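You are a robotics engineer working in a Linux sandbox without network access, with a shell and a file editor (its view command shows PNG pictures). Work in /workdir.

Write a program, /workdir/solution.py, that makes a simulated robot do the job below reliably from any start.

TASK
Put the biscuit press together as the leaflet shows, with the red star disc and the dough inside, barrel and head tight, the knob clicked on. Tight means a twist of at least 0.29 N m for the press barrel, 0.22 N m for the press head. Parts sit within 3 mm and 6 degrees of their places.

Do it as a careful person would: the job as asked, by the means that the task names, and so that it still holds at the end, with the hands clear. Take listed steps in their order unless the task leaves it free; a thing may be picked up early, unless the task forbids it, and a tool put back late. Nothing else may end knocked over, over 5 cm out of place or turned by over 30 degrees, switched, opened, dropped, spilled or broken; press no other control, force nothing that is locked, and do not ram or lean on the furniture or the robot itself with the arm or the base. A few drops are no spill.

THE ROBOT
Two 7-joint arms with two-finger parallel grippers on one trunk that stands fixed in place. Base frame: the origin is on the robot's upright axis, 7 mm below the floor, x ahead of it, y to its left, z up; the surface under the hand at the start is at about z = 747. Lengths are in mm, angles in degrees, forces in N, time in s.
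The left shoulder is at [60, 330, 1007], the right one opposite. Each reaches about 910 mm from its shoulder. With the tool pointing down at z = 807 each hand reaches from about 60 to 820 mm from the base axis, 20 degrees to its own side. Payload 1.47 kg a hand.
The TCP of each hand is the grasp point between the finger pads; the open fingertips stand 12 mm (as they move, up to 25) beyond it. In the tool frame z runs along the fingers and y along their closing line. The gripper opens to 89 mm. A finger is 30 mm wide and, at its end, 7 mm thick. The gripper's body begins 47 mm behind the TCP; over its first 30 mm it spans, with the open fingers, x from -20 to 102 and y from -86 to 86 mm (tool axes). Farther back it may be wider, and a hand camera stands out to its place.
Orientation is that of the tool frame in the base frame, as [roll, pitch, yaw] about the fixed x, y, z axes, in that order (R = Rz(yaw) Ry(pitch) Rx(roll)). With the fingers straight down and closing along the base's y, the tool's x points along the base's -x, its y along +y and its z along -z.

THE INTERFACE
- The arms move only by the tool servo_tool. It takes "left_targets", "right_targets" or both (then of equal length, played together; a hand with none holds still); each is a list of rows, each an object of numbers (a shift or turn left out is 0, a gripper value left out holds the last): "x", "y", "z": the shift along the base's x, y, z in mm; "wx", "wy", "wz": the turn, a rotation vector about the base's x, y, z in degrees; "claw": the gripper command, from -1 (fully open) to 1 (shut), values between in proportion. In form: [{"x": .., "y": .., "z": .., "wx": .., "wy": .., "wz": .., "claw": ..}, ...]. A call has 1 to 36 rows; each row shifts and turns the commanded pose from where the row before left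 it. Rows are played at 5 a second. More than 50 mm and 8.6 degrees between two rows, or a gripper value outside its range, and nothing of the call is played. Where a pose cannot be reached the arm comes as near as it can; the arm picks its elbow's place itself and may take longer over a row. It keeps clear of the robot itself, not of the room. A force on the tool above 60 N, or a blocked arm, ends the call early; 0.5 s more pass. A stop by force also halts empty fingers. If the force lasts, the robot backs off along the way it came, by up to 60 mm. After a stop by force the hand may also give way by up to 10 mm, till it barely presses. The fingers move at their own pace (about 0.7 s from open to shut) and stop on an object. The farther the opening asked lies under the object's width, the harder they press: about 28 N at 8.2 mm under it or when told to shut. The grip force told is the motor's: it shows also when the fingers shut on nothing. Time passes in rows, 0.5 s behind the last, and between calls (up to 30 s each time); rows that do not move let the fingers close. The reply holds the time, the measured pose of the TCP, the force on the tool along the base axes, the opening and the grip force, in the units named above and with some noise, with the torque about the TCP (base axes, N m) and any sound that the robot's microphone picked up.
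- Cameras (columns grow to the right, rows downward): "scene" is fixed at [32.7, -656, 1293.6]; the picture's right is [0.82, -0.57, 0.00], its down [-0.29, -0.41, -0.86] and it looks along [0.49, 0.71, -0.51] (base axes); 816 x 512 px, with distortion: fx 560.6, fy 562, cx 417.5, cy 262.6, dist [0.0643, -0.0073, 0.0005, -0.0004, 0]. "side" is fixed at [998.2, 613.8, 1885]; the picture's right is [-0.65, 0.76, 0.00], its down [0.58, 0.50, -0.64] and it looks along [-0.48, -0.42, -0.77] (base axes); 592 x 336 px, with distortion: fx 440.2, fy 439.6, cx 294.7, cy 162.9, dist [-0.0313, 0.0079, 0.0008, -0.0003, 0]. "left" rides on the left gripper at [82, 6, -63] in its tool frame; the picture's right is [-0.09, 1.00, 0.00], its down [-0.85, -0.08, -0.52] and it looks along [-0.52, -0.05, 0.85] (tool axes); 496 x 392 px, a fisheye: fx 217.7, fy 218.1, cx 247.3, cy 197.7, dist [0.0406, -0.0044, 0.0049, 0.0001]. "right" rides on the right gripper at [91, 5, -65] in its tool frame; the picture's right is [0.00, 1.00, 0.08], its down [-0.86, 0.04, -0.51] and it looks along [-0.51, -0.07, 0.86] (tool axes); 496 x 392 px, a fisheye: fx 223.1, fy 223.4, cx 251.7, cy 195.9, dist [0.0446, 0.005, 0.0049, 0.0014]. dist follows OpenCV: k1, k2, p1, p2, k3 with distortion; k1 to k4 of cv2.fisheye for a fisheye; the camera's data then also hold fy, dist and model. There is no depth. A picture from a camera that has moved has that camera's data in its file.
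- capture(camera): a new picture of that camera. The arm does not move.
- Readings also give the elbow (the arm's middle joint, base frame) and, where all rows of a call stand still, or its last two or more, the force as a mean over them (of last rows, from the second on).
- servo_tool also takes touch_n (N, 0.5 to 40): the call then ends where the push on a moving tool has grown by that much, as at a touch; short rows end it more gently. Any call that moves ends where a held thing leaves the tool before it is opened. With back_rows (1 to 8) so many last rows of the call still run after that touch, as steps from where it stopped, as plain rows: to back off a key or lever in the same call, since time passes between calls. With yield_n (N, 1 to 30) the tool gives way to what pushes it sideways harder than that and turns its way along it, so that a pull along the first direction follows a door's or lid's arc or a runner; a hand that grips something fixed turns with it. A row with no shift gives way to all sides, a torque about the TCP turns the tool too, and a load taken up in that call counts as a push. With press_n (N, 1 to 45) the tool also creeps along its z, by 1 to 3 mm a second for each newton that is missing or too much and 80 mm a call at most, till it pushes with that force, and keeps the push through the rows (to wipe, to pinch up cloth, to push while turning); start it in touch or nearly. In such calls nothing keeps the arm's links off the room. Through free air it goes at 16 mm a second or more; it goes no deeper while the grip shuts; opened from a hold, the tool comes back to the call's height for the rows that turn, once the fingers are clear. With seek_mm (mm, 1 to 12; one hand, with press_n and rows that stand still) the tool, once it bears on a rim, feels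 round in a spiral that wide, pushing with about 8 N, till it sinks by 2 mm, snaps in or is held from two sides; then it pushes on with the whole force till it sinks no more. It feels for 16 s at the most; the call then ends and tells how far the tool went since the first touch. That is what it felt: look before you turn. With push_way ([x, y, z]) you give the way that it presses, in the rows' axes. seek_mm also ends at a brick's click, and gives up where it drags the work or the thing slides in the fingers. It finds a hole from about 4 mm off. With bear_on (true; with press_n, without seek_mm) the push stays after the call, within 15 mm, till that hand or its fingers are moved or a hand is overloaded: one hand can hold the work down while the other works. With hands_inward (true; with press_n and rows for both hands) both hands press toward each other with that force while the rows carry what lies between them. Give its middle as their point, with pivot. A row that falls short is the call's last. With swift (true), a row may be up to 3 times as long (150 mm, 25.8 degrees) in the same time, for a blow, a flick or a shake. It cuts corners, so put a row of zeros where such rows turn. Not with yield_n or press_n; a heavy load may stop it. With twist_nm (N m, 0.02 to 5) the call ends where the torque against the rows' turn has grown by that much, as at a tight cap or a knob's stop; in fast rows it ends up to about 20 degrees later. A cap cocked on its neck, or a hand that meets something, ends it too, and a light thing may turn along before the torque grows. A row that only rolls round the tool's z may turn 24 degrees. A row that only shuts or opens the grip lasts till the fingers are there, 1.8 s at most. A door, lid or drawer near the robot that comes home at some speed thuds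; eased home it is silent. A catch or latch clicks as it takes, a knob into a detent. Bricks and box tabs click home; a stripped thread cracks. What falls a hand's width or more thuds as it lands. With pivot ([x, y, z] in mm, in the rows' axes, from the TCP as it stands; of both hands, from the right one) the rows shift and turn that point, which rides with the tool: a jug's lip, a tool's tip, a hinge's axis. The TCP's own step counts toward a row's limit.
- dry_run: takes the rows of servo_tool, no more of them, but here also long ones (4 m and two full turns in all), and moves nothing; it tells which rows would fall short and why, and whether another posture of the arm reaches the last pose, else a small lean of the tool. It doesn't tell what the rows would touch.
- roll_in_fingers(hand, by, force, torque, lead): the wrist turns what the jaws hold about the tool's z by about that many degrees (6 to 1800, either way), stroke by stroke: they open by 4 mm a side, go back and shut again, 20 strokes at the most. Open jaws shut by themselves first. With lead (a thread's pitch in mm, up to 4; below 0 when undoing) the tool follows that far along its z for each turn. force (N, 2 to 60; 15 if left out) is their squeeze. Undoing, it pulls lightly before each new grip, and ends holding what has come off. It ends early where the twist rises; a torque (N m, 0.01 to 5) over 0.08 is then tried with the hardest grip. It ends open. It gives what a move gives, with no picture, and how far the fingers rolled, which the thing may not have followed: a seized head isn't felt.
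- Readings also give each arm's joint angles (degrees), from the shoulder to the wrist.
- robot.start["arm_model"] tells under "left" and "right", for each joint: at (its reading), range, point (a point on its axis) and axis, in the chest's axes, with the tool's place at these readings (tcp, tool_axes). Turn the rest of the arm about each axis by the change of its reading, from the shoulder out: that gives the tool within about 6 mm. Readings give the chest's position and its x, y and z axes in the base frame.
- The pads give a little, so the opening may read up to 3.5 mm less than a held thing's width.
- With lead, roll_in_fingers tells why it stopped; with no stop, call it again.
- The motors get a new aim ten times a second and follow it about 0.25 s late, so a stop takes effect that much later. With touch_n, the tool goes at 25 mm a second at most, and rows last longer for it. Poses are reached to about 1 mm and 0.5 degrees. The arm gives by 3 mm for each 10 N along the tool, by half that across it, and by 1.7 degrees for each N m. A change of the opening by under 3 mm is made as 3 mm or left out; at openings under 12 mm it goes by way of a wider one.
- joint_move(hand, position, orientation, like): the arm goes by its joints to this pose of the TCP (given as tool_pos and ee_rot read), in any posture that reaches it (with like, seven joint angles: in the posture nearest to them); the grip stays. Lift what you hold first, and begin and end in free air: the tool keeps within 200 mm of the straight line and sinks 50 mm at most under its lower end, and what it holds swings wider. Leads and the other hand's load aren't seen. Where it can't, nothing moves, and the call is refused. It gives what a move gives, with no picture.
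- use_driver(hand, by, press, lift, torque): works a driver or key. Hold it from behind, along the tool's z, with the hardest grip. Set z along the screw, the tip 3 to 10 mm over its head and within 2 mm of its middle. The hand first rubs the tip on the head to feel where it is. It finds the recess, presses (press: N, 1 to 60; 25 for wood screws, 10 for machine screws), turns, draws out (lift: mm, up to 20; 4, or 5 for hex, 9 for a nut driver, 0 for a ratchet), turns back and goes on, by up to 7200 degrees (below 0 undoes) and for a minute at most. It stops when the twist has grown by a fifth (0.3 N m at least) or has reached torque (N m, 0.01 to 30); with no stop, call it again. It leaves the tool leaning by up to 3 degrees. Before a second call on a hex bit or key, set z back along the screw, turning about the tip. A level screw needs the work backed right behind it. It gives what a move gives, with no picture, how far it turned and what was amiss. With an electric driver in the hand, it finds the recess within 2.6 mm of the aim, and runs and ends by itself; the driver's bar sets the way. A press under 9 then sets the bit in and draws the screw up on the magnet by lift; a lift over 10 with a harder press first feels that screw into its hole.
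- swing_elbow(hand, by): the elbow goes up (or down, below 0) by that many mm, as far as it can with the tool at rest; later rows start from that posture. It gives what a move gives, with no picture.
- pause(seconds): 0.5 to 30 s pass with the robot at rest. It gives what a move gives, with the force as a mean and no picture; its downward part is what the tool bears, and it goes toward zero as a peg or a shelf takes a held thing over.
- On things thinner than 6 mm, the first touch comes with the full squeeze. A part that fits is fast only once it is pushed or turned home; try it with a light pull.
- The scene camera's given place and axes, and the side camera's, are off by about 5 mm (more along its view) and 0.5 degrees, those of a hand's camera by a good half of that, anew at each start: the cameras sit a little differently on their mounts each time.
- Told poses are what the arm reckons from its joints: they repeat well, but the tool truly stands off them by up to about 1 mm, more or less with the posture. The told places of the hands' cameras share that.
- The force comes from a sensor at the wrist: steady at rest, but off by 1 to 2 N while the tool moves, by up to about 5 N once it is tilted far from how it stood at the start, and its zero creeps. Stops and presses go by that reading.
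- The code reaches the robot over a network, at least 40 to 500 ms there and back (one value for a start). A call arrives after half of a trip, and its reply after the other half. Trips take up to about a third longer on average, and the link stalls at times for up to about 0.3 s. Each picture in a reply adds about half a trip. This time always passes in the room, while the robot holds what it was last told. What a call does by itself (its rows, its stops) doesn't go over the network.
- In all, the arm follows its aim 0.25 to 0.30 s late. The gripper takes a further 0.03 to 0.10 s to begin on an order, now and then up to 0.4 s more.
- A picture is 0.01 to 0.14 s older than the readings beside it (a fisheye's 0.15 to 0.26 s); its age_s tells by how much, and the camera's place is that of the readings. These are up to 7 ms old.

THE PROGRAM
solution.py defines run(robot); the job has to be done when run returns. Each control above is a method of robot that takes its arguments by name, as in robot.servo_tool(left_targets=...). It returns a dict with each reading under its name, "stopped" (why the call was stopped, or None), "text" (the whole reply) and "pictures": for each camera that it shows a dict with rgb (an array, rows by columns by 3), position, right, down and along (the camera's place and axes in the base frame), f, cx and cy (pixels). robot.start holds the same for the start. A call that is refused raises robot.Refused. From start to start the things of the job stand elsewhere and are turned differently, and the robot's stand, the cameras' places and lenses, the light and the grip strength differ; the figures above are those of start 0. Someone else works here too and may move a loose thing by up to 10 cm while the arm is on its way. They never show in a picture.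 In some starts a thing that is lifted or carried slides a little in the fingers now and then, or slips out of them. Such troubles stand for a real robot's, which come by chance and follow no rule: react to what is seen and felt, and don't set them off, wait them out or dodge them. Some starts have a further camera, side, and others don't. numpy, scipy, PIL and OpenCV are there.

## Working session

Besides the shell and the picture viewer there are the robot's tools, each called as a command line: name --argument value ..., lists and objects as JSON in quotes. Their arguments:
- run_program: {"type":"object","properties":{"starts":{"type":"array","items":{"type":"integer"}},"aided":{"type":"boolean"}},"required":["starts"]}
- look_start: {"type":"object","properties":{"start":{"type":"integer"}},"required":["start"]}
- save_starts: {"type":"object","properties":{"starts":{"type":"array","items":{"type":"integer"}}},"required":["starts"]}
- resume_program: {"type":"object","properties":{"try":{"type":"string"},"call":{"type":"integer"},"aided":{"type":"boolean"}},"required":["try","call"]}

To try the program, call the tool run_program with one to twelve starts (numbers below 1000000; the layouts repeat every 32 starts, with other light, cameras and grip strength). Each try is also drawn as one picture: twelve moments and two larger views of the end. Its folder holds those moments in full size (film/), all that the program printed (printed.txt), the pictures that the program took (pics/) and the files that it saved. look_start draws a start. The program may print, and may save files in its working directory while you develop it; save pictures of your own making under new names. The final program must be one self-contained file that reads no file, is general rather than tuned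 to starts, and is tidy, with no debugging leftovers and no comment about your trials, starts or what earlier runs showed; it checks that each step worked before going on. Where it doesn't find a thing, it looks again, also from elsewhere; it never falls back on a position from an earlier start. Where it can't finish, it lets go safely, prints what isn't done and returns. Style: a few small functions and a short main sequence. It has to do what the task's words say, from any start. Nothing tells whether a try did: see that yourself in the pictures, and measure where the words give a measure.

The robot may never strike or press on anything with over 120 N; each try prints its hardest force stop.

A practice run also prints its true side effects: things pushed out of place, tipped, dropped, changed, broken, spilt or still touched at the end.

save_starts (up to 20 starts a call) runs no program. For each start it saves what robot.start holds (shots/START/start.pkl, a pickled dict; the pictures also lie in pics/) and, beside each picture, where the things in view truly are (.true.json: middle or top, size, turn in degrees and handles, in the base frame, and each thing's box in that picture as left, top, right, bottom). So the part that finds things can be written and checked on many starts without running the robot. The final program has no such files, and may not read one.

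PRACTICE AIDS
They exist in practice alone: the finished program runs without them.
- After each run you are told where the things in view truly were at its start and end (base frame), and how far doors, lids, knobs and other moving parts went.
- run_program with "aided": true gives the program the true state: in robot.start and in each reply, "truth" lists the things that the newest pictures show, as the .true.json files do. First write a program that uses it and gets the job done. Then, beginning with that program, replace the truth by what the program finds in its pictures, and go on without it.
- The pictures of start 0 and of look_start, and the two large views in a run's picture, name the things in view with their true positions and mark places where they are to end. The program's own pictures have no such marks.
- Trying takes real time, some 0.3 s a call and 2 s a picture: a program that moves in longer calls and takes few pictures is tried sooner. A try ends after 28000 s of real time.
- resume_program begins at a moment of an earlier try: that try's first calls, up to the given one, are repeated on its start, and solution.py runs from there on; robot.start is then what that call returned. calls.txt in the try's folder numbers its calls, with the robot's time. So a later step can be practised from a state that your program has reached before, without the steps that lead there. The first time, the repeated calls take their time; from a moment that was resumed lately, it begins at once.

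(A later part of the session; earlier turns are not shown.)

```bash
cd /workdir && head -330 src/e_steps.py
```

```text
# ----------------------------------------------------------------- looking

def go(scene, arm, goal):
    """Takes a hand to a pose; a load is carried no higher over things than it must be."""
    if arm.part:
        way = arm.way_to(goal)
        arm.follow(*map(arm.raised, way, maximum_filter1d(scene.rises(arm, way), 3)), goal)
    arm.travel(goal)


def look(scene, arm):
    return scene.adjust([arm.look()])[0]


def look_around(scene, arm, tool):
    """Two pictures from either side of a pose, each from as low as the room allows."""
    goals, views = sorted((shifted(tool, y=y) for y in (-55, 55)), key=lambda goal: length(goal.at - arm.tool.at)), []
    for goal, rise in zip(goals, scene.rises(arm, goals)):
        go(scene, arm, arm.raised(goal, rise))
        views.append(look(scene, arm))
        arm.hide_load(views[-1])
    return views


def look_down(scene, arm, point, azimuth, height=110, back=30):
    """Two pictures of a point from above; back draws the camera over it."""
    arm.jaws(89)
    return look_around(scene, arm, shifted(Tool(point + UP * height, hand_axes(azimuth)), x=-back))


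def find_again(scene, arm, part, place):
    """Searches for a part round the place where it was last, then all over the table."""
    near = np.r_[arm.overhead(Tool(place, hand_axes(0))).at[:2], scene.table]
    views = [view for azimuth in (75, -15) for view in look_down(scene, arm, near, arm.side * azimuth, 170)]
    if scene.search(part, views) < SEEN + 0.15 or length(scene.loose[part].at - place) > 250:
        arm.park()
        for each in (arm,) if arm.other.busy else (arm, arm.other):
            views += scene.adjust(each.survey(lowest=320 * (BARREL in scene.built)))
        scene.search(part, views)


def find_press(scene, arm, views):
    """Notes where the press stands; if it has been moved, it is looked at once more."""
    score, place = scene.locate(views, 0.05)
    moved = length(place - scene.press) > 15
    if score < 0.1 or moved:
        score, place = scene.locate(views + look_around(scene, arm, arm.raised(arm.tool, 70)), 0.05)
    if score < 0.1:
        raise Setback("the press was not to be seen")
    scene.press = place


def check_press(scene, view):
    if length(scene.locate([view], 0.2)[1] - scene.press) > 15:
        raise Setback("the press was not where it had been")


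def has_sunk(scene, arm, part):
    """Presses lightly into the press, and tells whether the fingertips found no part hanging in its mouth."""
    level = (scene.top(BARREL) - UP * 12 if part is DOUGH else scene.top(DISC)) + UP * fingertip(0)
    arm.travel(Tool(level + UP * 70, arm.tool.axes))
    arm.jaws(0)
    arm.feel(level - UP * 4, 2.5 if part is DOUGH else 4)
    reached = arm.tool.at[2] - level[2]
    arm.move(level + UP * 70)
    return reached < 4


def is_seated(scene, arm, part):
    """Checks that a part sits in its place: by its outline or, if it lies inside, by its colour."""
    top = max(map(scene.top, scene.built), key=lambda point: point[2])
    views = look_down(scene, arm, top, arm.side * 75, *((110, 90) if part in INNER else (70, 0)))
    find_press(scene, arm, views)
    shown = ROD if part is PLUNGER else part
    seat = scene.seat(shown)
    if part in INNER:
        return off_colour(part, every_pose([seat.at], [UP]), views)[0] < 0.1 and has_sunk(scene, arm, part)
    pose = confirm(shown, seat, views, 1.5, 0.15 if part is PLUNGER else 0.27)
    return bool(pose) and length(pose.at - seat.at) < 6 and angle(pose.axis, UP) < 15


# ------------------------------------------------------------ moving parts

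def grasps(part, pose, ends, width, grips):
    for axis, (rank, (lean, under, beyond)), side, roll, room in product(
            (pose.axis, -pose.axis)[:ends], enumerate(grips), (1, -1), range(0, 360, 15), (16, 7)):
        axes = part.shape.frames(axis, UP + [1e-3, 0, 0]).T @ hand_axes(roll, side * lean)
        tool = shifted(Tool(pose.at + axis * (part.shape.height / 2 - under), axes), z=beyond - fingertip(width))
        cost = 2 * rank + 4 * (side < 0) + (room < 10) + 20 * abs(axes[2, 1])
        if axes[2, 2] < -0.55 and (lean or side > 0):
            yield Option(cost, tool, (width + room, width))


def plan_grasp(scene, arm, part):
    """A grasp with which the part can be stood upright or, failing that, one across its thick end."""
    pose, (radius, bottom, top) = scene.loose[part], part.shape.drums[0]
    across = [(lean, (part.shape.height - bottom - top) / 2, 4) for lean in (105, 90, 120, 135, 75)]
    for width, grips in (part.width * scene.scale, part.grips), (2 * radius, across):
        grasp = scene.choose(arm, grasps(part, pose, scene.ends[part], width, grips), part, margin=-2)
        if grasp:
            return grasp
    find_again(scene, arm, part, pose.at)
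    raise Setback("there was no room to take it")


def pick(scene, arm, part):
    """Finds a part's exact pose, makes sure from close by that it is still there, and lifts it."""
    arm.jaws(89)
    views = look_around(scene, arm, shifted(plan_grasp(scene, arm, part).tool, x=-30, z=-100))
    pose = confirm(part, scene.loose[part], views)
    if pose:
        scene.loose[part] = pose
        _, tool, (opening, width) = plan_grasp(scene, arm, part)
        arm.travel(arm.raised(shifted(tool, z=-100), 0))
        arm.jaws(opening)
        arm.move(shifted(tool, z=-45).at)
        pose = confirm(part, pose, [look(scene, arm)], 1)
    if pose is None or length(pose.at - scene.loose[part].at) > 5:
        arm.move(arm.tool.at + UP * 60)
        find_again(scene, arm, part, scene.loose[part].at)
        raise Setback("it was not where it had been")
    blocked = arm.feel(tool.at, 4) and length(arm.tool.at - tool.at) > 4
    arm.held, arm.taken_at = in_hand(arm.tool, scene.loose[part], scene.ends[part]), arm.tool
    if blocked or not arm.grip(width, soft=part in (DOUGH, SEAL)):
        arm.jaws(opening)
        arm.move(shifted(tool, z=-60).at)
        scene.fixtures.append(np.array([shifted(tool, 0, y * opening, fingertip(width) - 1).at for y in (-0.5, 0.5)]))
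        raise Setback("the fingers did not get round it")
    arm.part = part
    del scene.loose[part]
    arm.move(shifted(tool, z=-10).at + UP * 35, step=10)


def put_down(scene, arm, tool):
    go(scene, arm, Tool(tool.at + UP * 25, tool.axes))
    arm.feel(tool.at - UP * 8)
    scene.loose[arm.part] = in_room(arm.tool, arm.held)
    arm.release()


def lay_down(scene, arm):
    """Lays the held part down in a free place, turned so that it can be taken by its top."""
    part, (tilt, middle) = arm.part, arm.part.rests[-1]

    def options(site):
        for tool in (holding(arm.held, site, azimuth, tilt) for azimuth in range(0, 360, 30)):
            again = scene.choose(arm, grasps(part, in_room(tool, arm.held), 1, part.width, part.grips))
            if again:
                yield Option(again.cost, tool, [arm.read("opening") + 13])

    sites = scene.area(300, 720, scene.boards[1].at[1] - 200, scene.boards[0].at[1] + 100, middle, 20)
    for site in sorted(sites, key=lambda site: length(site[:2] - [540, arm.side * 240])):
        option = scene.is_free(site, part.shape.height / 2 + 25) and scene.choose(arm, options(site))
        if option:
            return put_down(scene, arm, option.tool)
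    raise Unfinished(f"there is no free place to turn the {part.name}")


def check_hold(arm, view):
    """Notes if the held part has slid between the pads."""
    expected, seen = in_room(arm.tool, arm.held), arm.part._replace(shape=copy(arm.part.shape))
    if arm.part is DOUGH:
        seen.shape.squash = min(arm.read("opening") / (2 * DOUGH.shape.radius), 1)
    closing = arm.tool.axes[:, 1]
    pose = confirm(seen, expected, [view], 2.5 * np.eye(3) - 2 * np.outer(closing, closing))
    if pose is None:
        arm.check_load()
    elif length(pose.at - expected.at) > 4 or angle(pose.axis, expected.axis) > 4:
        arm.held = in_hand(arm.tool, pose)
    arm.hide_load(view)


def hover(scene, arm, target):
    """Brings the held part upright over a part of the press, and tells the hand's azimuth."""
    def over(height, azimuth):
        return holding(arm.held, scene.top(target) + UP * (arm.part.shape.height / 2 + height), azimuth)

    options = (Option(0, over(0, azimuth), [arm.read("opening") + 13]) for azimuth in range(0, 360, 15))
    option = scene.choose(arm, options, *scene.built)
    if option is None:
        raise Unfinished("there is no room for the hand over the press")
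    azimuth = hand_azimuth(option.tool.axes)
    find_press(scene, arm, look_around(scene, arm, over(30, azimuth)))
    go(scene, arm, over(25, azimuth))
    view = look(scene, arm)
    check_hold(arm, view)
    check_press(scene, view)
    return azimuth


def sink(arm, level, offset, depth):
    """Lowers the hand at an offset from a pose till its load bears, and tells how far under the pose it is."""
    arm.travel(Tool(level.at + offset + UP * 7, level.axes))
    arm.feel(level.at + offset - UP * depth)
    return level.at[2] - arm.tool.at[2]


def hook_in(arm, level, out):
    """Dips the tilted barrel's edge into the foot ring, centres the ring by drawing it along,
    rights the barrel, and tells how deep it then sinks."""
    hinge = np.cross(UP, out)
    rim = level.at - UP * sink(arm, level, hinge * 6, 8)
    edge = level.axes @ arm.held.at + out * BARREL.shape.radius - UP * (BARREL.shape.height / 2 - 5)
    pivot = turn(hinge, 20) @ edge
    dipped = rim + edge - pivot - out * 6 - UP * 5
    arm.move(arm.tool.at + UP * 12)
    arm.follow(Tool(dipped + UP * 10, turn(hinge, 20) @ level.axes))
    if arm.feel(dipped):
        return 0
    arm.play(rows_for(out * 10, 0 * hinge, 1.5) + rows_for(out * 1.5 + UP * 3, -20 * hinge, 0.3), pivot=pivot.tolist())
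    arm.feel(arm.tool.at - UP * 7)
    return rim[2] - arm.tool.at[2]


def insert(scene, arm, target):
    """Lowers the held part into or over a part of the press, feeling round where it catches."""
    part, azimuth = arm.part, hover(scene, arm, target)
    meeting = scene.top(target) + UP * part.shape.height / 2
    level, depth = holding(arm.held, meeting, azimuth), meeting[2] - scene.seat(part).at[2] + 5
    for offset in PROBES[:2] if part in INNER + (BARREL,) else PROBES:
        sunk = hook_in(arm, level, -heading(azimuth)) if part is BARREL else sink(arm, level, offset, depth)
        if sunk > part.entry:
            break
    # The barrel's ends look alike, but only one of them meets the foot ring's thread.
    upside_down = part is BARREL and sunk > 5.5
    if upside_down:
        arm.held, scene.ends[part] = Pose(arm.held.at, -arm.held.axis), 1
    if upside_down or sunk <= part.entry:
        arm.move(arm.tool.at + UP * (sunk + 30), step=8)
        raise Setback("its other end has to go down" if upside_down else "it did not go in")
    arm.release()


def fetcher(scene, arms, part):
    """The arm that is to bring a part; the other one makes room."""
    arm = next((arm for arm in arms.values() if arm.part), None)
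    if arm is None:
        leaning = scene.loose[part].at[1] + 170 * SIDES.get(part.hand, 0)
        arm = arms["left" if leaning > 0 and not arms["left"].busy else "right"]
    if not arm.other.busy:
        arm.other.park()
    return arm


def fit(scene, arms, part, target):
    """Fetches a part and puts it in its place."""
    arm = fetcher(scene, arms, part)
    try:
        if not arm.part:
            pick(scene, arm, part)
        if angle(arm.held.axis, -UP) > 70:
            lay_down(scene, arm)
            raise Setback("it was laid down to be taken by its top")
        insert(scene, arm, target)
    except Slipped as slip:
        print(f"the {part.name}: {slip}")
    place = arm.tool.at
    scene.built.append(part)
    if persist(f"look at the {part.name}", lambda: [is_seated(scene, arm, part)])[0]:
        return True
    scene.loose[part] = scene.seat(scene.built.pop())
    find_again(scene, arm, part, place)
    raise Setback("it was not in its place")


def persist(name, attempt, tries=8):
    """Repeats an attempt till it succeeds."""
    for _ in range(tries):
        try:
            return attempt()
        except Setback as setback:
            print(f"{name}: {setback}")
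    raise Unfinished(f"{tries} attempts failed")


# ---------------------------------------------------------------- screwing

def holds(arm, site):
    """Ways for the left hand to steady the foot ring, with its camera just over the table."""
    for rank, azimuth in enumerate((110, 120, 100, 170, 185)):
        axes = hand_axes(azimuth, 45)
        height = max(35.5, 17 - axes[2] @ arm.lens)
        yield Option(rank / 2, Tool(site + heading(azimuth) * (50 - height) + UP * height, axes), [72])


def choose_site(scene, arms):
    """Where both hands can work on the press: under the foot ring if that will do."""
    foot, middle = scene.loose[FOOT], (scene.boards[0].at + scene.boards[1].at) / 2

    def stretch(site):
        return max(length((site - arm.shoulder)[:2]) for arm in arms.values())

    def is_workable(site):
        return scene.is_free(site, 62, FOOT) and scene.choose(arms["left"], holds(arms["left"], site), FOOT, BARREL, margin=5)

    here = np.r_[foot.at[:2], scene.table]
    sites = scene.area(middle[0] - 60, middle[0] + 120, middle[1] - 160, middle[1] + 160, step=20)
    sites = [here] * bool(stretch(here) < 590) + sorted(sites[sites[:, 0] > 420], key=stretch)
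    site = next(filter(is_workable, sites), None)
    if site is None:
        raise Unfinished("there is no free place to build the press")
    return site


def stand_foot(scene, arms):
    arm = fetcher(scene, arms, FOOT)
    try:
        if not arm.part:
            scene.press = choose_site(scene, arms)
            if length(scene.loose[FOOT].at - scene.seat(FOOT).at) > 6:
                pick(scene, arm, FOOT)
        if arm.part:
            put_down(scene, arm, holding(arm.held, scene.seat(FOOT).at, arm.side * 75))
    except Slipped:
        scene.loose[FOOT] = Pose(arm.tool.at, UP)
    pose = confirm(FOOT, scene.seat(FOOT), look_down(scene, arm, scene.top(FOOT), arm.side * 75))
    if pose is None or length(pose.at - scene.seat(FOOT).at) > 8 or angle(pose.axis, UP) > 8:
        find_again(scene, arm, FOOT, scene.loose[FOOT].at)
        raise Setback("it was not in its place")
    del scene.loose[FOOT]
    scene.press[:2], scene.built = pose.at[:2], [FOOT]


def steady(scene, arm):
    """Takes hold of the foot ring from the side."""
    hold = scene.choose(arm, holds(arm, scene.press), *scene.built)
    if hold is None:
        raise Unfinished("there is no room to steady the foot ring")
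    arm.jaws(72)
    offset = hold.tool.at - scene.press
```

```bash
cd /workdir && tail -n +331 src/e_steps.py; cat dev/mk.sh; cat dev/wrap.py; cat dev/ed.py; cat dev/lib.py
```

```text
    find_press(scene, arm, look_around(scene, arm, shifted(hold.tool, x=-30, z=-130)))
    tool = Tool(scene.press + offset, hold.tool.axes)
    if length(tool.at - hold.tool.at) > 15:
        raise Setback("the press was not where it had been")
    arm.move(shifted(tool, z=-130).at, shifted(tool, z=-50).at)
    check_press(scene, look(scene, arm))
    arm.take(tool, FOOT.width * scene.scale)


def take_top(scene, arm, part, azimuth):
    """Grips the top of a part of the press from above."""
    find_press(scene, arm, look_down(scene, arm, scene.top(part), azimuth, 70, 0))
    width = part.width * scene.scale
    grip = Tool(scene.top(part) + UP * (fingertip(width) - 12), hand_axes(azimuth))
    arm.travel(shifted(grip, z=-25))
    check_press(scene, look(scene, arm))
    arm.jaws(width + 12)
    arm.take(grip, width)


def run_down(arm, width):
    """Turns a part till the twist rises, in strokes short enough to miss the other hand."""
    for _ in range(32):
        snug = arm.play([{"wz": -9, "z": -0.075}] * 6, twist_nm=0.14)
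        arm.play([claw(width + 11)] + [{"wz": 18}] * 3 * (not snug))
        if snug:
            return
        if not arm.grip(width):
            break
    raise Setback("the thread did not take")


def tighten(arm, width, torque):
    """Turns a snug part on in small steps, and tells the twist that it took."""
    arm.play([STILL] * 3)
    zero, twist = arm.read("moment")[2], 0
    arm.grip(width)
    for _ in range(27):
        arm.play([{"wz": -2}, STILL, STILL])
        twist = arm.read("moment")[2] - zero
        if twist > torque:
            break
    return twist


def screw(scene, arms, part, torque):
    """Screws a part tight with the right hand while the left one steadies the press."""
    left, right, width = arms["left"], arms["right"], part.width * scene.scale
    right.park()
    try:
        steady(scene, left)
        azimuth = hand_azimuth(left.tool.axes) % 360 - 180 + 27
        take_top(scene, right, part, azimuth)
        run_down(right, width)
        scene.lift[part] = 0
        right.follow(Tool(right.tool.at, hand_axes(azimuth)))
        twist = tighten(right, width, 1.5 * torque)
    finally:
        right.release()
        right.park()
        left.release(130)
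        left.park()
    if twist < 1.15 * torque or not is_seated(scene, right, part):
        raise Setback(f"it was not home and tight at a twist of {twist:.2f} N m")
    print(f"The {part.name} took a twist of {twist:.2f} N m.")


# ---------------------------------------------------------------- the knob

def hold_rod(scene, arms):
    """Lifts the plunger off the dough and hands its rod to the left hand, which will back it."""
    left, right = arms["left"], arms["right"]
    take_top(scene, right, ROD, 0)
    options = (Option(rank, Tool(scene.seat(ROD).at + UP * 4 + heading(azimuth) * 10, hand_axes(azimuth, 80)), [30])
               for rank, azimuth in enumerate((100, 115, 85, 170)))
    hold = scene.choose(left, options, *scene.built)
    if hold is None:
        raise Unfinished("there is no room to hold the rod")
    left.travel(shifted(hold.tool, z=-110))
    left.jaws(30)
    right.move(right.tool.at + UP * 38, step=10)
    try:
        left.move(shifted(hold.tool, z=-35).at)
        left.take(hold.tool, ROD.width * scene.scale)
    except Setback:
        left.release(110)
        right.feel(right.tool.at - UP * 38)
        raise
    finally:
        right.release()
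    scene.lift.update({PLUNGER: 38, ROD: 38, KNOB: 38})


def click(scene, arm):
    """Pushes on the knob in short, ever firmer strokes till it is heard to snap on."""
    top = scene.top(KNOB) + UP * fingertip(0)
    arm.travel(Tool(top + UP * 10, arm.tool.axes))
    arm.jaws(0)
    for run_up, depth in ((50, 12), (50, 18), (50, 24), (50, 30), (150, 10), (150, 15), (150, 20), (150, 25)):
        arm.feel(top - UP * 30)
        arm.play([{"z": (run_up - depth) / 4}] * 4 + [STILL, {"z": -run_up}, STILL], swift=run_up > 50)
        snapped = "snap" in str(arm.readings.get("heard"))
        arm.move(top + UP * 40)
        arm.move(top + UP * 10)
        if snapped:
            return


def fasten_knob(scene, arms):
    """Clicks the knob on, tries it with a light pull, and lets the plunger down on the dough by it."""
    left, right = arms["left"], arms["right"]
    click(scene, right)
    take_top(scene, right, KNOB, 0)
    start = right.tool.at
    if not right.feel(start + UP * 8, 3):
        right.feel(start)
        right.release()
        raise Setback("it came off at a light pull")
    left.release(110)
    right.feel(start - UP * (scene.lift[KNOB] + 10), 2)
    right.release()
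    left.park()
    scene.lift.clear()


def inspect(scene, arms):
    if not is_seated(scene, arms["right"], KNOB):
        raise Setback("the knob was not seen in its place")


# ----------------------------------------------------------------- the job

STEPS = (("stand the foot ring up", stand_foot),
         ("put the star disc in", fit, DISC, FOOT),
         ("put the sealing ring in", fit, SEAL, FOOT),
         ("set the barrel on", fit, BARREL, FOOT),
         ("screw the barrel tight", screw, BARREL, 0.29),
         ("put the dough in", fit, DOUGH, BARREL),
         ("put the plunger in", fit, PLUNGER, BARREL),
         ("set the head on", fit, HEAD, ROD),
         ("screw the head tight", screw, HEAD, 0.22),
         ("put the collar on", fit, COLLAR, ROD),
         ("hold the rod", hold_rod),
         ("set the knob on", fit, KNOB, ROD),
         ("click the knob on", fasten_knob),
         ("check the press", inspect))


def withdraw(scene, arm):
    """Puts back what the hand carries, lets go and gets clear."""
    try:
        if arm.part:
            put_down(scene, arm, arm.taken_at)
        elif arm.busy:
            arm.release(100)
        arm.park()
    except Setback as setback:
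        print(f"The {arm.hand} hand did not get clear: {setback}.")


def run(robot):
    readings = dict(robot.start)
    arms = {hand: Arm(robot, hand, readings) for hand in SIDES}
    left, right = arms.values()
    left.other, right.other = right, left
    scene, to_do = None, list(STEPS)
    try:
        right.park()
        scene = Scene(left.survey() + right.survey())
        while to_do:
            name, step, *arguments = to_do[0]
            persist(name, lambda: step(scene, arms, *arguments))
            del to_do[0]
        print("The press is put together.")
    except (Setback, Unfinished) as failure:
        print(f"Stopped, as {failure}. Not done: {', '.join(name for name, *_ in to_do)}.")
    withdraw(scene, right)
    withdraw(scene, left)
cd /workdir; cat src/*.py dev/wrap.py > solution.py; python3 -m pyflakes solution.py 2>/dev/null | head; python3 -c "import solution"; wc -l src/*.py | tail -1

# ---- dev wrapper
import builtins,pickle,traceback,time,sys
np.set_printoptions(precision=1,suppress=True,linewidth=250)
class D: t=0; truth={}; n=0; rec=[]; scene=None; last={}; scores=[]
def log(*a):
    with open('log.txt','a') as f: builtins.print('%4d %3.0f'%(D.n,D.t),*a,file=f)
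def print(*a):
    log('PRINT',*a); builtins.print(*a)
TN={'foot ring':'press foot ring','barrel':'press barrel','dough':'dough log','head':'press head','collar':'stop collar','knob':'plunger knob','rod':'plunger'}
def true(part):
    t=D.truth.get(TN.get(part.name,part.name))
    if t: return np.array(t['centre'])+UP*(39.2*(D.scene.scale if D.scene else 1))*(part is ROD),t['tilt']
    return np.full(3,np.nan),-1
class Spy:
    def __init__(s,r): s._r=r; s.start=r.start; s.Refused=r.Refused
    def __getattr__(s,k):
        def f(**a):
            try: r=getattr(s._r,k)(**a)
            except s.Refused as e: D.n+=1; log('REFUSED',k,str(e)[:200],a if k=='joint_move' else ''); raise
            D.n+=1; D.t=r.get('time_s',D.t); D.truth.update({t['name']:t for t in r.get('truth') or []})
            if k!='capture':
                D.last=r
                ex={k:v for k,v in r.items() if not k.startswith(('left_','right_','chest','stopped')) and k not in('text','truth','pictures','time_s') and 'joints allow' not in k}
                h=a.get('hand') or ('left' if 'left_targets' in a else 'right')
                st=(r['stopped'] or '').replace('the force on the tool changed by as much as was asked','TOUCH').split('; the commanded')[0].replace('stopped in ','')
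                D.st=st.split('TOUCH')[-1]
                if ex or (st and 'TOUCH' not in st): log('    ',k[:5],h,r[h+'_tool_pos'],'F',r[h+'_ft_force'],st[:160],str(ex or '')[:200])
            return r
        return f
def spy(name,after,owner=None):
    orig=getattr(owner,name) if owner else globals()[name]
    def f(*a,**k):
        r=orig(*a,**k); after(r,*a,**k); return r
    setattr(owner,name,f) if owner else globals().__setitem__(name,f)
def pack(v): return dict(picture={k:(np.asarray(x,np.uint8) if k=='rgb' else x) for k,x in v.picture.items()},hand=v.hand,tool=tuple(v.tool),eye=v.eye,axes=v.axes,white=v.white,free=np.packbits(v.free>0))
def _confirm(r,part,guess,views,*a,**k):
    T,tilt=true(part); who=sys._getframe(2).f_code.co_name
    p=r or guess; P=Pose(p.at[None],p.axis[None])
    log('  see' if r else '  UNSEEN',who,part.name,'s %.2f'%support(part.shape,P,views,2)[0],'oc %.2f'%off_colour(part,P,views)[0],'d',p.at-guess.at,'err',p.at-T,'tilt %.0f/%d'%(angle(p.axis,UP),tilt))
    D.rec.append(dict(n=D.n,who=who,part=part.name,guess=tuple(guess),views=[pack(v) for v in views],true=T,tilt=tilt,scale=D.scene.scale,table=D.scene.table,result=r and tuple(r)))
spy('confirm',_confirm)
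def _oc(r,part,poses,views):
    if sys._getframe(2).f_code.co_name=='is_seated':
        log('  colour',part.name,'oc %.2f'%r[0],(tints(part,poses,views)[0]*100).round(),'err',poses.at[0]-true(part)[0],true(part)[1])
        D.rec.append(dict(n=D.n,who='colour',part=part.name,guess=(poses.at[0],UP),views=[pack(v) for v in views],true=true(part)[0],tilt=true(part)[1],scale=D.scene.scale,table=D.scene.table,result=None))
        if LENIENT: r[0]=0
LENIENT=False
spy('off_colour',_oc)
def _scene(r,s,views):
    D.scene=s; log('scene table %.1f scale %.2f'%(s.table,s.scale),s.errors,'true table',(D.truth.get('disc stand') or {}).get('foot_top_z'))
    D.rec.append(dict(who='survey',views=[pack(v) for v in views],truth=dict(D.truth)))
    for p,q in s.loose.items(): log('   ',p.name,q.at,q.at-true(p)[0],'tilt %.0f/%d'%(angle(q.axis,UP),true(p)[1]))
spy('__init__',_scene,Scene)
def _search(r,s,part,views):
    if D.scene:
        log('  SEARCH',part.name,len(views),'%.2f'%r,s.loose[part].at,s.loose[part].at-true(part)[0],'tilt %.0f/%d'%(angle(s.loose[part].axis,UP),true(part)[1]))
        D.rec.append(dict(n=D.n,who='search',part=part.name,views=[pack(v) for v in views],true=true(part)[0],tilt=true(part)[1],scale=s.scale,table=s.table))
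spy('search',_search,Scene)
def _locate(r,s,views,trust):
    who=sys._getframe(3).f_code.co_name; T=true(FOOT)[0]
    log('  press',who,len(views),'%.2f'%r[0],'d',(r[1]-s.press)[:2],'err',(r[1]-T)[:2],*(('rod',(true(ROD)[0]-T)[:2],true(ROD)[1]) if PLUNGER in s.built else ()))
    D.rec.append(dict(n=D.n,who='press',by=who,built=[p.name for p in s.built],lift={p.name:x for p,x in s.lift.items()},press=s.press.copy(),views=[pack(v) for v in views],true=T,scale=s.scale,table=s.table,found=r[1]))
spy('locate',_locate,Scene)
def _choose(r,s,arm,options,*ig,**k):
    if r: log('  choose',sys._getframe(2).f_code.co_name,'cost %.1f'%r.cost,r.tool.at,'x',r.tool.axes[:,0],'z',r.tool.axes[:,2],np.array(r.openings),'gaps',np.sort(s.gaps(r.tool,np.concatenate(list(map(hand_boxes,r.openings))),s.obstacles(*ig)))[:3])
spy('choose',_choose,Scene)
spy('grip',lambda r,s,w,**k:(r and sys._getframe(2).f_code.co_name=='run_down') or log('  grip',r,'%.1f'%w,s.read('opening'),s.read('gripper_force')),Arm)
def _feel(r,s,at,*a,**k):
    log('  feel',r,D.st,'short',s.tool.at-at,*(('held err',in_room(s.tool,s.held).at-true(s.part)[0],true(s.part)[1]) if s.part else ()))
spy('feel',_feel,Arm)
spy('hook_in',lambda r,*a:log('  hook depth %.1f'%r))
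def _play(r,s,rows,**k):
    who=sys._getframe(2).f_code.co_name
    y=lambda n:(D.truth.get(n) or {}).get('yaw',0)
    if who=='tighten' or (who=='run_down' and r): log('  turn',who,'M',(s.read('moment')*100),'F',s.read('ft_force'),'z %.1f'%s.tool.at[2],'yaws',y('press foot ring'),(y('press barrel')-y('press foot ring'))%360,(y('press head')-y('press barrel'))%360)
    if who=='click': log('  tap',rows[0],rows[-2],true(KNOB)[0]-true(ROD)[0],true(ROD),D.last['left_tool_pos'],s.read('ft_force'))
spy('play',_play,Arm)
_run=run
def run(robot):
    t=time.time()
    try: _run(Spy(robot))
    except Exception: log(' | '.join(l.strip() for l in traceback.format_exc().splitlines() if 'File' in l or not l.startswith(' '))[-400:]); builtins.print('CRASH',traceback.format_exc().splitlines()[-1])
    log('END real %.0f'%(time.time()-t)); pickle.dump(D.rec,open('rec.pkl','wb'))
import glob
def rep(a,b,files=None):
    hits=[f for f in (files or sorted(glob.glob('/workdir/src/*.py'))) if a in open(f).read()]
    assert len(hits)==1 and open(hits[0]).read().count(a)==1,(hits,a)
    s=open(hits[0]).read(); open(hits[0],'w').write(s.replace(a,b))
def redef(name,new):
    import re
    for f in sorted(glob.glob('/workdir/src/*.py')):
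        s=open(f).read(); ind=len(new)-len(new.lstrip(' ')) if new else None
        m=re.search(r'^( %s)def %s\(.*\n(?:(?:\1 +.*)?\n)*'%('{%d}'%ind if new else '*',name),s,re.M)
        if m:
            old=m.group(0); tail=old[len(old.rstrip('\n')):]
            open(f,'w').write(s[:m.start()]+(new.rstrip('\n')+tail if new else '')+s[m.end():]); return
    assert 0,name
import pickle,glob,time,sys,warnings,os
exec(open('/workdir/src/a_geometry.py').read()+open('/workdir/src/b_vision.py').read())
np.set_printoptions(precision=1,suppress=True,linewidth=200)
TN={'foot ring':'press foot ring','barrel':'press barrel','dough':'dough log','head':'press head','collar':'stop collar','knob':'plunger knob'}
def loadv(f):
    d=pickle.load(open(f,'rb')); tr=d['truth']
    V=[View(c,c['hand'],Tool(c['p'],c['R']),c['o']) for c in d['views']]
    if 'cal' not in d:
        d['cal']=calibrate(V,740); pickle.dump(d,open(f,'wb'))
    tz,err=d['cal']
    top=grid(np.arange(420,800,10),np.arange(-500,500,10),[tz])[None]
    white={h:np.ma.median(np.ma.concatenate([(lambda c:c-c[:,1:2])(v.colours(top)[0]) for v in V if v.hand==h]),0).data for h in err}
    for v in V: v.correct(err[v.hand],white[v.hand])
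    return V,tz,tr
from mont import mont
BY={p.name:p for p in PARTS+(ROD,)}
def unpack(d):
    v=View.__new__(View); v.picture=d['picture']; v.hand=d['hand']; v.tool=Tool(*d['tool']); v.eye=d['eye']; v.axes=d['axes']; v.white=d['white']; v.rgb=v.picture['rgb'].astype(np.float32)
    v.free=np.unpackbits(d['free'])[:v.rgb.shape[0]*v.rgb.shape[1]].reshape(v.rgb.shape[:2]).astype(np.float32); v.fields={}
    return v
def recs(pattern,who=None,part=None):
    for f in sorted(glob.glob('/workdir/runs/%s/rec.pkl'%pattern)):
        for r in pickle.load(open(f,'rb')):
            if (who is None or r['who'] in who) and (part is None or r.get('part') in part):
                r['run']=f.split('/')[-2]; r['V']=[unpack(v) for v in r['views']]
                for p in BY.values(): p.shape.resize(r.get('scale',1))
                yield r
def zoom(v,o,size,n=300,shape=None,pose=None):
    d=unit(np.array(o)-v.eye); ex=unit(np.cross(v.axes[1],d)); ey=np.cross(d,ex)
    a,b=np.meshgrid(*[(np.arange(n)-n/2+.5)*size/n]*2)
    im=cv2.remap(v.rgb,*v.pixels(o+a[...,None]*ex+b[...,None]*ey),cv2.INTER_CUBIC)
    im=np.clip(255*(np.clip(im,0,255)/255)**.75,0,255).astype(np.uint8)[:,:,::-1].copy()
    if shape:
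        F=shape.frames(pose.axis,v.eye-pose.at); eye=F@(v.eye-pose.at); E=shape.edges(3,length(eye[:2])+1)
        at,al,f,s=E.transpose(1,0,2); seen=((eye-at)*f).sum(1)>=0; seen|=((eye-at)*s).sum(1)>=0
        P=pose.at+at[seen]@F-v.eye; P=P/(P@d)[:,None]*length(o-v.eye)
        for x,y in zip(P@ex,P@ey): cv2.circle(im,(int((x/size+.5)*n),int((y/size+.5)*n)),1,(0,255,0),-1)
    return im
def offline(run,k=None):
    """Scene + fake arms from a run's survey"""
    g=globals(); exec(''.join(open('/workdir/src/%s.py'%n).read() for n in('c_scene','d_arm','e_steps')),g)
    r=next(recs(run,['survey']))
    V=[View(v.picture,v.hand,v.tool,89) for v in r['V']]
    S=Scene(V)
    class R: start=pickle.load(open('/workdir/shots/%d/start.pkl'%(k or 0),'rb'))
    rd=dict(R.start); A={h:Arm(R,h,rd) for h in SIDES}
    return S,A,r['truth'],V
```

```bash
cd /workdir && cut -c1-220 runs/043_start39/log.txt | head -60
```

```text
  54  87 scene table 744.2 scale 0.97 {'left': array([ 1.2,  2.7, -2. ,  0.1, -0.3, -0.2]), 'right': array([-1.4,  3. , -0.1,  0. , -0.1,  0. ])} true table [744.0, 774.0]
  54  87     star disc [405.  264.3 774.7] [-0.   0.3 -0.3] tilt 7/0
  54  87     knob [ 537.4 -273.9  772.3] [-0.6  0.1 -0.7] tilt 3/0
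  54  87     sealing ring [483.1 212.2 773.3] [-0.9  0.2 -0.7] tilt 3/0
  54  87     dough [526.4 123.8 770.9] [-0.6 -0.2  0.9] tilt 1/0
  54  87     foot ring [566.  -27.7 755.8] [ 0.   0.3 -1.2] tilt 2/0
  54  87     head [ 316.9 -431.4  751. ] [-0.1  0.6 -2. ] tilt 8/0
  54  87     collar [ 481.1 -250.3  766.5] [-0.9 -0.3 -0.5] tilt 3/0
  54  87     plunger [ 292.7 -232.1  795.9] [-0.3 -0.1  1.9] tilt 1/0
  54  87     barrel [603.4 377.7 774.2] [ 0.4  0.7 -0.8] tilt 102/79
  54  87   choose is_workable cost 1.8 [426.8  18.6 779.7] x [-0.2  0.7 -0.7] z [ 0.2 -0.7 -0.7] [72] gaps [ 8.6 14.5 17.4]
  54  87   choose plan_grasp cost 0.7 [566.5 -27.5 772.1] x [ 0.9  0.4 -0. ] z [-0. -0. -1.] [69.3 53.4] gaps [ 5.1 19.3 30. ]
  62 128   see pick foot ring s 0.71 oc 0.00 d [-0.1 -0.6  1.3] err [-0.1 -0.3  0.1] tilt 0/0
  62 128   choose plan_grasp cost -0.2 [565.9 -28.3 773.4] x [ 0.3 -1.   0. ] z [ 0.  0. -1.] [69.3 53.4] gaps [ 6.8 21.7 30. ]
  69 140   see pick foot ring s 0.97 oc 0.00 d [-0.1 -0.1  2. ] err [-0.2 -0.5  2.1] tilt 0/0
  70 144   feel False  short [0.5 0.1 0.7]
  71 146   grip True 53.4 54.1 28.4
  74 153   feel True  short [-0.   0.   7.7] held err [-0.3 -1.  -0.1] 0
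  83 165   see stand_foot foot ring s 0.97 oc 0.00 d [-1.1  0.3  0.5] err [-1.4  0.2  0.7] tilt 0/0
  85 171   choose plan_grasp cost 2.3 [402.4 264.5 794.7] x [0.6 0.8 0.1] z [ 0.1 -0.  -1. ] [59.6 43.6] gaps [ 7.1  7.9 12.8]
  93 182   see pick star disc s 1.01 oc 0.00 d [ 1.1 -1.  -0.4] err [ 1.1 -0.7 -0.8] tilt 0/0
  93 182   choose plan_grasp cost -0.4 [406.1 263.3 794.4] x [0.3 1.  0. ] z [ 0.  0. -1.] [59.6 43.6] gaps [11.5 15.1 19.4]
 100 192   see pick star disc s 0.88 oc 0.00 d [0.6 0.5 0.6] err [ 1.6 -0.2 -0.2] tilt 0/0
 101 197   feel False  short [ 0.3 -0.2 -0.6]
 102 199   grip True 43.6 42.9 27.8
 103 201   choose hover cost -0.5 [430.6   5.1 791.2] x [ 0.3  1.  -0. ] z [-0. -0. -1.] [55.9] gaps [25.2 30.  30. ]
 109 210   press hover 2 0.43 d [ 2.7 -0.1] err [1.3 0.1]
 112 214   see check_hold star disc s 0.76 oc 0.00 d [ 0.9 -1.6  4. ] err [ 1.2 -2.4 -0.9] tilt 0/0
 112 214   press hover 1 0.26 d [-1.1 -1.7] err [ 0.2 -1.7]
 114 217   feel True  short [-0.3  0.3 27.5] held err [ 0.  -1.6 -1.2] 0
 116 220   feel True  short [ 0.7 -0.3 27.7] held err [-0.6 -2.2 -1. ] 0
 117 222 PRINT put the star disc in: it did not go in
 117 222   choose hover cost -0.5 [433.6   6.2 787.3] x [ 0.3  1.  -0. ] z [-0. -0. -1.] [55.4] gaps [21.1 30.  30. ]
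 123 229   press hover 2 0.41 d [-0.1 -0.7] err [1.2 0.4]
 126 233   see check_hold star disc s 0.79 oc 0.00 d [ 1.7 -0.7  3.5] err [ 1.  -2.5 -1.8] tilt 0/0
 126 233   press hover 1 0.25 d [ 0.1 -1.6] err [ 1.3 -1.2]
 128 236   feel True  short [-0.3  0.2 27.9] held err [-0.1 -1.4 -4.8] 0
 130 239   feel True  short [-0.1  0.  27.5] held err [-0.5 -1.6 -5.2] 0
 131 241 PRINT put the star disc in: it did not go in
 131 241   choose hover cost -0.5 [433.5   5.5 787.3] x [ 0.3  1.  -0. ] z [-0. -0. -1.] [55.4] gaps [21.1 30.  30. ]
 137 248   press hover 2 0.40 d [ 2.3 -1.6] err [ 1.6 -0.2]
 140 252   see check_hold star disc s 0.76 oc 0.00 d [ 1.5 -0.5  8.9] err [ 0.8 -2.3 -0.7] tilt 0/0
 140 252   press hover 1 0.26 d [-0.4 -0.9] err [ 1.2 -1.1]
 141 254      servo left [436.7, 3.7, 794.8] F [-0.4, 0.0, 1.4] row 4 (left hand): the force on the tool passed its limit at 60 N (the readings are from after the stop) {'stops so far': '1, the hardest at 60 N'}
 141 254 PRINT put the star disc in: the hand met something on its way
 141 254   choose hover cost -0.4 [435.9   4.  778.3] x [ 0.3  1.  -0. ] z [-0. -0. -1.] [54.9] gaps [12.1 30.  30. ]
 142 256      servo left [485.3, -10.0, 817.3] F [-0.2, -0.2, 0.0]  {'stops so far': '1, the hardest at 60 N'}
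 143 258      servo left [486.1, -10.7, 818.4] F [-0.2, -0.2, -0.1]  {'stops so far': '1, the hardest at 60 N'}
 144 260      pause right [380.2, -379.6, 1076.8] F [0.1, 0.7, 0.1]  {'stops so far': '1, the hardest at 60 N'}
 146 262      servo left [379.7, 18.8, 818.7] F [-0.1, -0.2, -0.2]  {'stops so far': '1, the hardest at 60 N'}
 147 264      pause right [380.1, -379.6, 1076.8] F [-0.2, 0.4, 0.0]  {'stops so far': '1, the hardest at 60 N'}
 148 264   press hover 2 0.43 d [ 1.8 -0.3] err [1.3 0.5]
 149 266      servo left [437.9, 3.7, 803.6] F [-0.3, -0.1, 0.0]  {'stops so far': '1, the hardest at 60 N'}
 150 267      pause right [380.2, -379.7, 1076.8] F [-0.1, 0.5, 0.2]  {'stops so far': '1, the hardest at 60 N'}
 151 267   see check_hold star disc s 0.77 oc 0.00 d [ 1.8 -0.  -0.1] err [ 1.2 -2.6 -1. ] tilt 0/0
 151 267   press hover 1 0.21 d [ 0.3 -1.4] err [ 1.6 -0.9]
 152 270      servo left [440.2, 2.0, 794.3] F [-1.1, 1.5, 15.2]  {'stops so far': '1, the hardest at 60 N'}
 153 271      servo left [439.4, 2.3, 794.8] F [-0.1, 0.3, 1.3] row 2 (left hand): TOUCH {'stops so far': '1, the hardest at 60 N'}
 153 271   feel True  short [ 1.7 -1.4 36.8] held err [ 0.1 -1.9 -0.9] 0
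 154 272      servo left [439.9, 2.5, 794.7] F [-1.9, 1.9, 14.5]  {'stops so far': '1, the hardest at 60 N'}
```

```bash
cd /workdir && cut -c1-220 runs/043_start42/log.txt | sed -n 40,75p; sed -n 222,250p runs/043_start42/calls.txt | cut -c1-200
```

```text
 145 285   choose hover cost -0.5 [577.4   1.4 786.3] x [0.3 1.  0. ] z [ 0.  0. -1.] [57.4] gaps [26.7 30.  30. ]
 152 296   press hover 2 0.49 d [0.2 0.7] err [ 0.5 -0.3]
 156 301   see check_hold sealing ring s 0.88 oc 0.00 d [ 0.5 -1.4 -2.5] err [ 0.4 -2.1 -1.4] tilt 0/0
 156 301   press hover 1 0.31 d [ 0.2 -0. ] err [ 0.8 -0.3]
 158 305   feel True  short [ 0.2 -0.2 19.7] held err [-0.3 -0.4  1.4] 0
 167 317   press is_seated 2 0.50 d [ 0.2 -0.9] err [-0.2 -0.1]
 167 317   colour sealing ring oc 0.00 [-29. -36. -39.] err [-0.2 -1.1 -0.3] 0
 170 328   feel True  short [ 0.8 -0.9  4.5]
 172 332   choose plan_grasp cost 0.6 [617.5 226.4 787.8] x [ 0.8 -0.   0.6] z [ 0.6 -0.  -0.8] [60.1 44.1] gaps [ 5.4 21.9 27.2]
 180 344   see pick barrel s 0.93 oc 0.00 d [0.4 3.5 0.7] err [-0.7 -0.4 -0.4] tilt 90/90
 180 344   choose plan_grasp cost 0.7 [617.6 229.8 787.7] x [ 0.8 -0.   0.6] z [ 0.6 -0.  -0.8] [60.1 44.1] gaps [ 5. 22. 27.]
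 186 353   see pick barrel s 0.88 oc 0.00 d [-0.1  0.1 -0.1] err [-0.8 -0.3 -0.5] tilt 89/90
 187 358   feel False  short [ 0.5  0.1 -0.1]
 188 359   grip True 44.1 44.1 28.0
 189 361      servo left [610.7, 229.5, 829.9] F [0.7, 0.5, 1.1] row 6 (left hand): the held thing left the tool 
 190 363 PRINT the barrel: it slipped from the fingers
 199 377   press is_seated 2 0.33 d [ 0.3 -0.4] err [ 0.1 -0.5]
 199 377   see is_seated barrel s 0.32 oc 0.19 d [ 2.9  3.8 10. ] err [ -59.1 -221.7   45.4] tilt 0/90
 215 403   SEARCH barrel 4 0.85 [639.  225.9 775.7] [-1.  -0.1 -0.3] tilt 90/90
 215 403 PRINT set the barrel on: it was not in its place
 215 403   choose plan_grasp cost 0.5 [607.4 227.1 787.9] x [ 0.8 -0.   0.6] z [ 0.6 -0.  -0.8] [60.1 44.1] gaps [ 5.8 22.1 22.2]
 223 417   see pick barrel s 0.91 oc 0.00 d [-0.  -0.1 -0.4] err [-1.  -0.2 -0.7] tilt 90/90
 223 417   choose plan_grasp cost 0.6 [607.3 226.9 787.4] x [ 0.8 -0.   0.6] z [ 0.6 -0.  -0.8] [60.1 44.1] gaps [ 5.3 21.6 21.7]
 228 425   see pick barrel s 0.90 oc 0.00 d [-0.3 -0.4 -0.2] err [-1.3 -0.6 -0.9] tilt 91/90
 229 430   feel False  short [-0.  -0.  -0.6]
 230 432   grip True 44.1 44.1 27.4
 231 434   choose hover cost -1.1 [581.   11.5 845.8] x [ 0.2  0.6 -0.8] z [-0.2 -0.7 -0.6] [57.1] gaps [30. 30. 30.]
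 236 445      servo left [566.2, 14.7, 895.9] F [-2.1, 1.3, -2.0]  {'left hand out of reach, approached as far as the arm can': 'row 3 (row 3: the arm is stretched; short by 9.0 mm and 0.0 degrees)'}
 237 447      servo left [566.4, 14.0, 896.6] F [-2.0, 1.5, -1.7]  {'left hand out of reach, approached as far as the arm can': 'row 1 (row 1: the arm is stretched; short by 31.0 mm and 0.0 degrees)'}
 239 448   press hover 2 0.52 d [-0.   0.1] err [ 0.1 -0.4]
 240 451      servo left [565.5, 12.1, 910.5] F [-2.2, 1.2, -2.1]  {'left hand out of reach, approached as far as the arm can': 'row 3 (row 3: the arm is stretched; short by 13.0 mm and 0.0 degrees)'}
 241 452      servo left [567.2, 12.7, 910.7] F [-2.2, 1.3, -2.3]  {'left hand out of reach, approached as far as the arm can': 'row 1 (row 1: the arm is stretched; short by 15.0 mm and 0.0 degrees)'}
 243 454   see check_hold barrel s 0.86 oc 0.00 d [ 0.8 -0.2 -0.6] err [ 0.3 -0.6 -0. ] tilt 0/180
 243 454   press hover 1 0.39 d [-0.5  0.2] err [-0.4 -0.3]
 244 455      servo left [567.5, 13.0, 911.1] F [-2.2, 0.9, -1.8]  {'left hand out of reach, approached as far as the arm can': 'row 1 (row 1: the arm is stretched; short by 20.0 mm and 0.0 degrees)'}
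 245 458      servo left [570.2, 12.7, 889.6] F [-2.9, 1.1, -1.8]  {'left hand out of reach, approached as far as the arm can': 'row 9 (row 9: joint 6 at its end (1 is at the shoulder); short by 4.0 mm and 0.0 degrees)'}
222 417.2 s pause
223 417.6 s capture
224 420.9 s servo_tool
225 422.6 s servo_tool
226 424.1 s servo_tool
227 425.4 s pause
228 425.8 s capture
229 430.2 s servo_tool
230 432.2 s servo_tool
231 434.3 s servo_tool
232 439.3 s servo_tool
233 441.0 s servo_tool
234 442.4 s pause
235 442.8 s capture
236 445.4 s servo_tool
237 446.6 s servo_tool
238 448.1 s pause
239 448.5 s capture
240 451.0 s servo_tool
241 452.2 s servo_tool
242 453.6 s pause
243 454.0 s capture
244 455.4 s servo_tool
245 458.3 s servo_tool
246 459.6 s servo_tool
247 460.6 s servo_tool
248 462.5 s servo_tool
249 467.5 s servo_tool
250 469.3 s servo_tool
```

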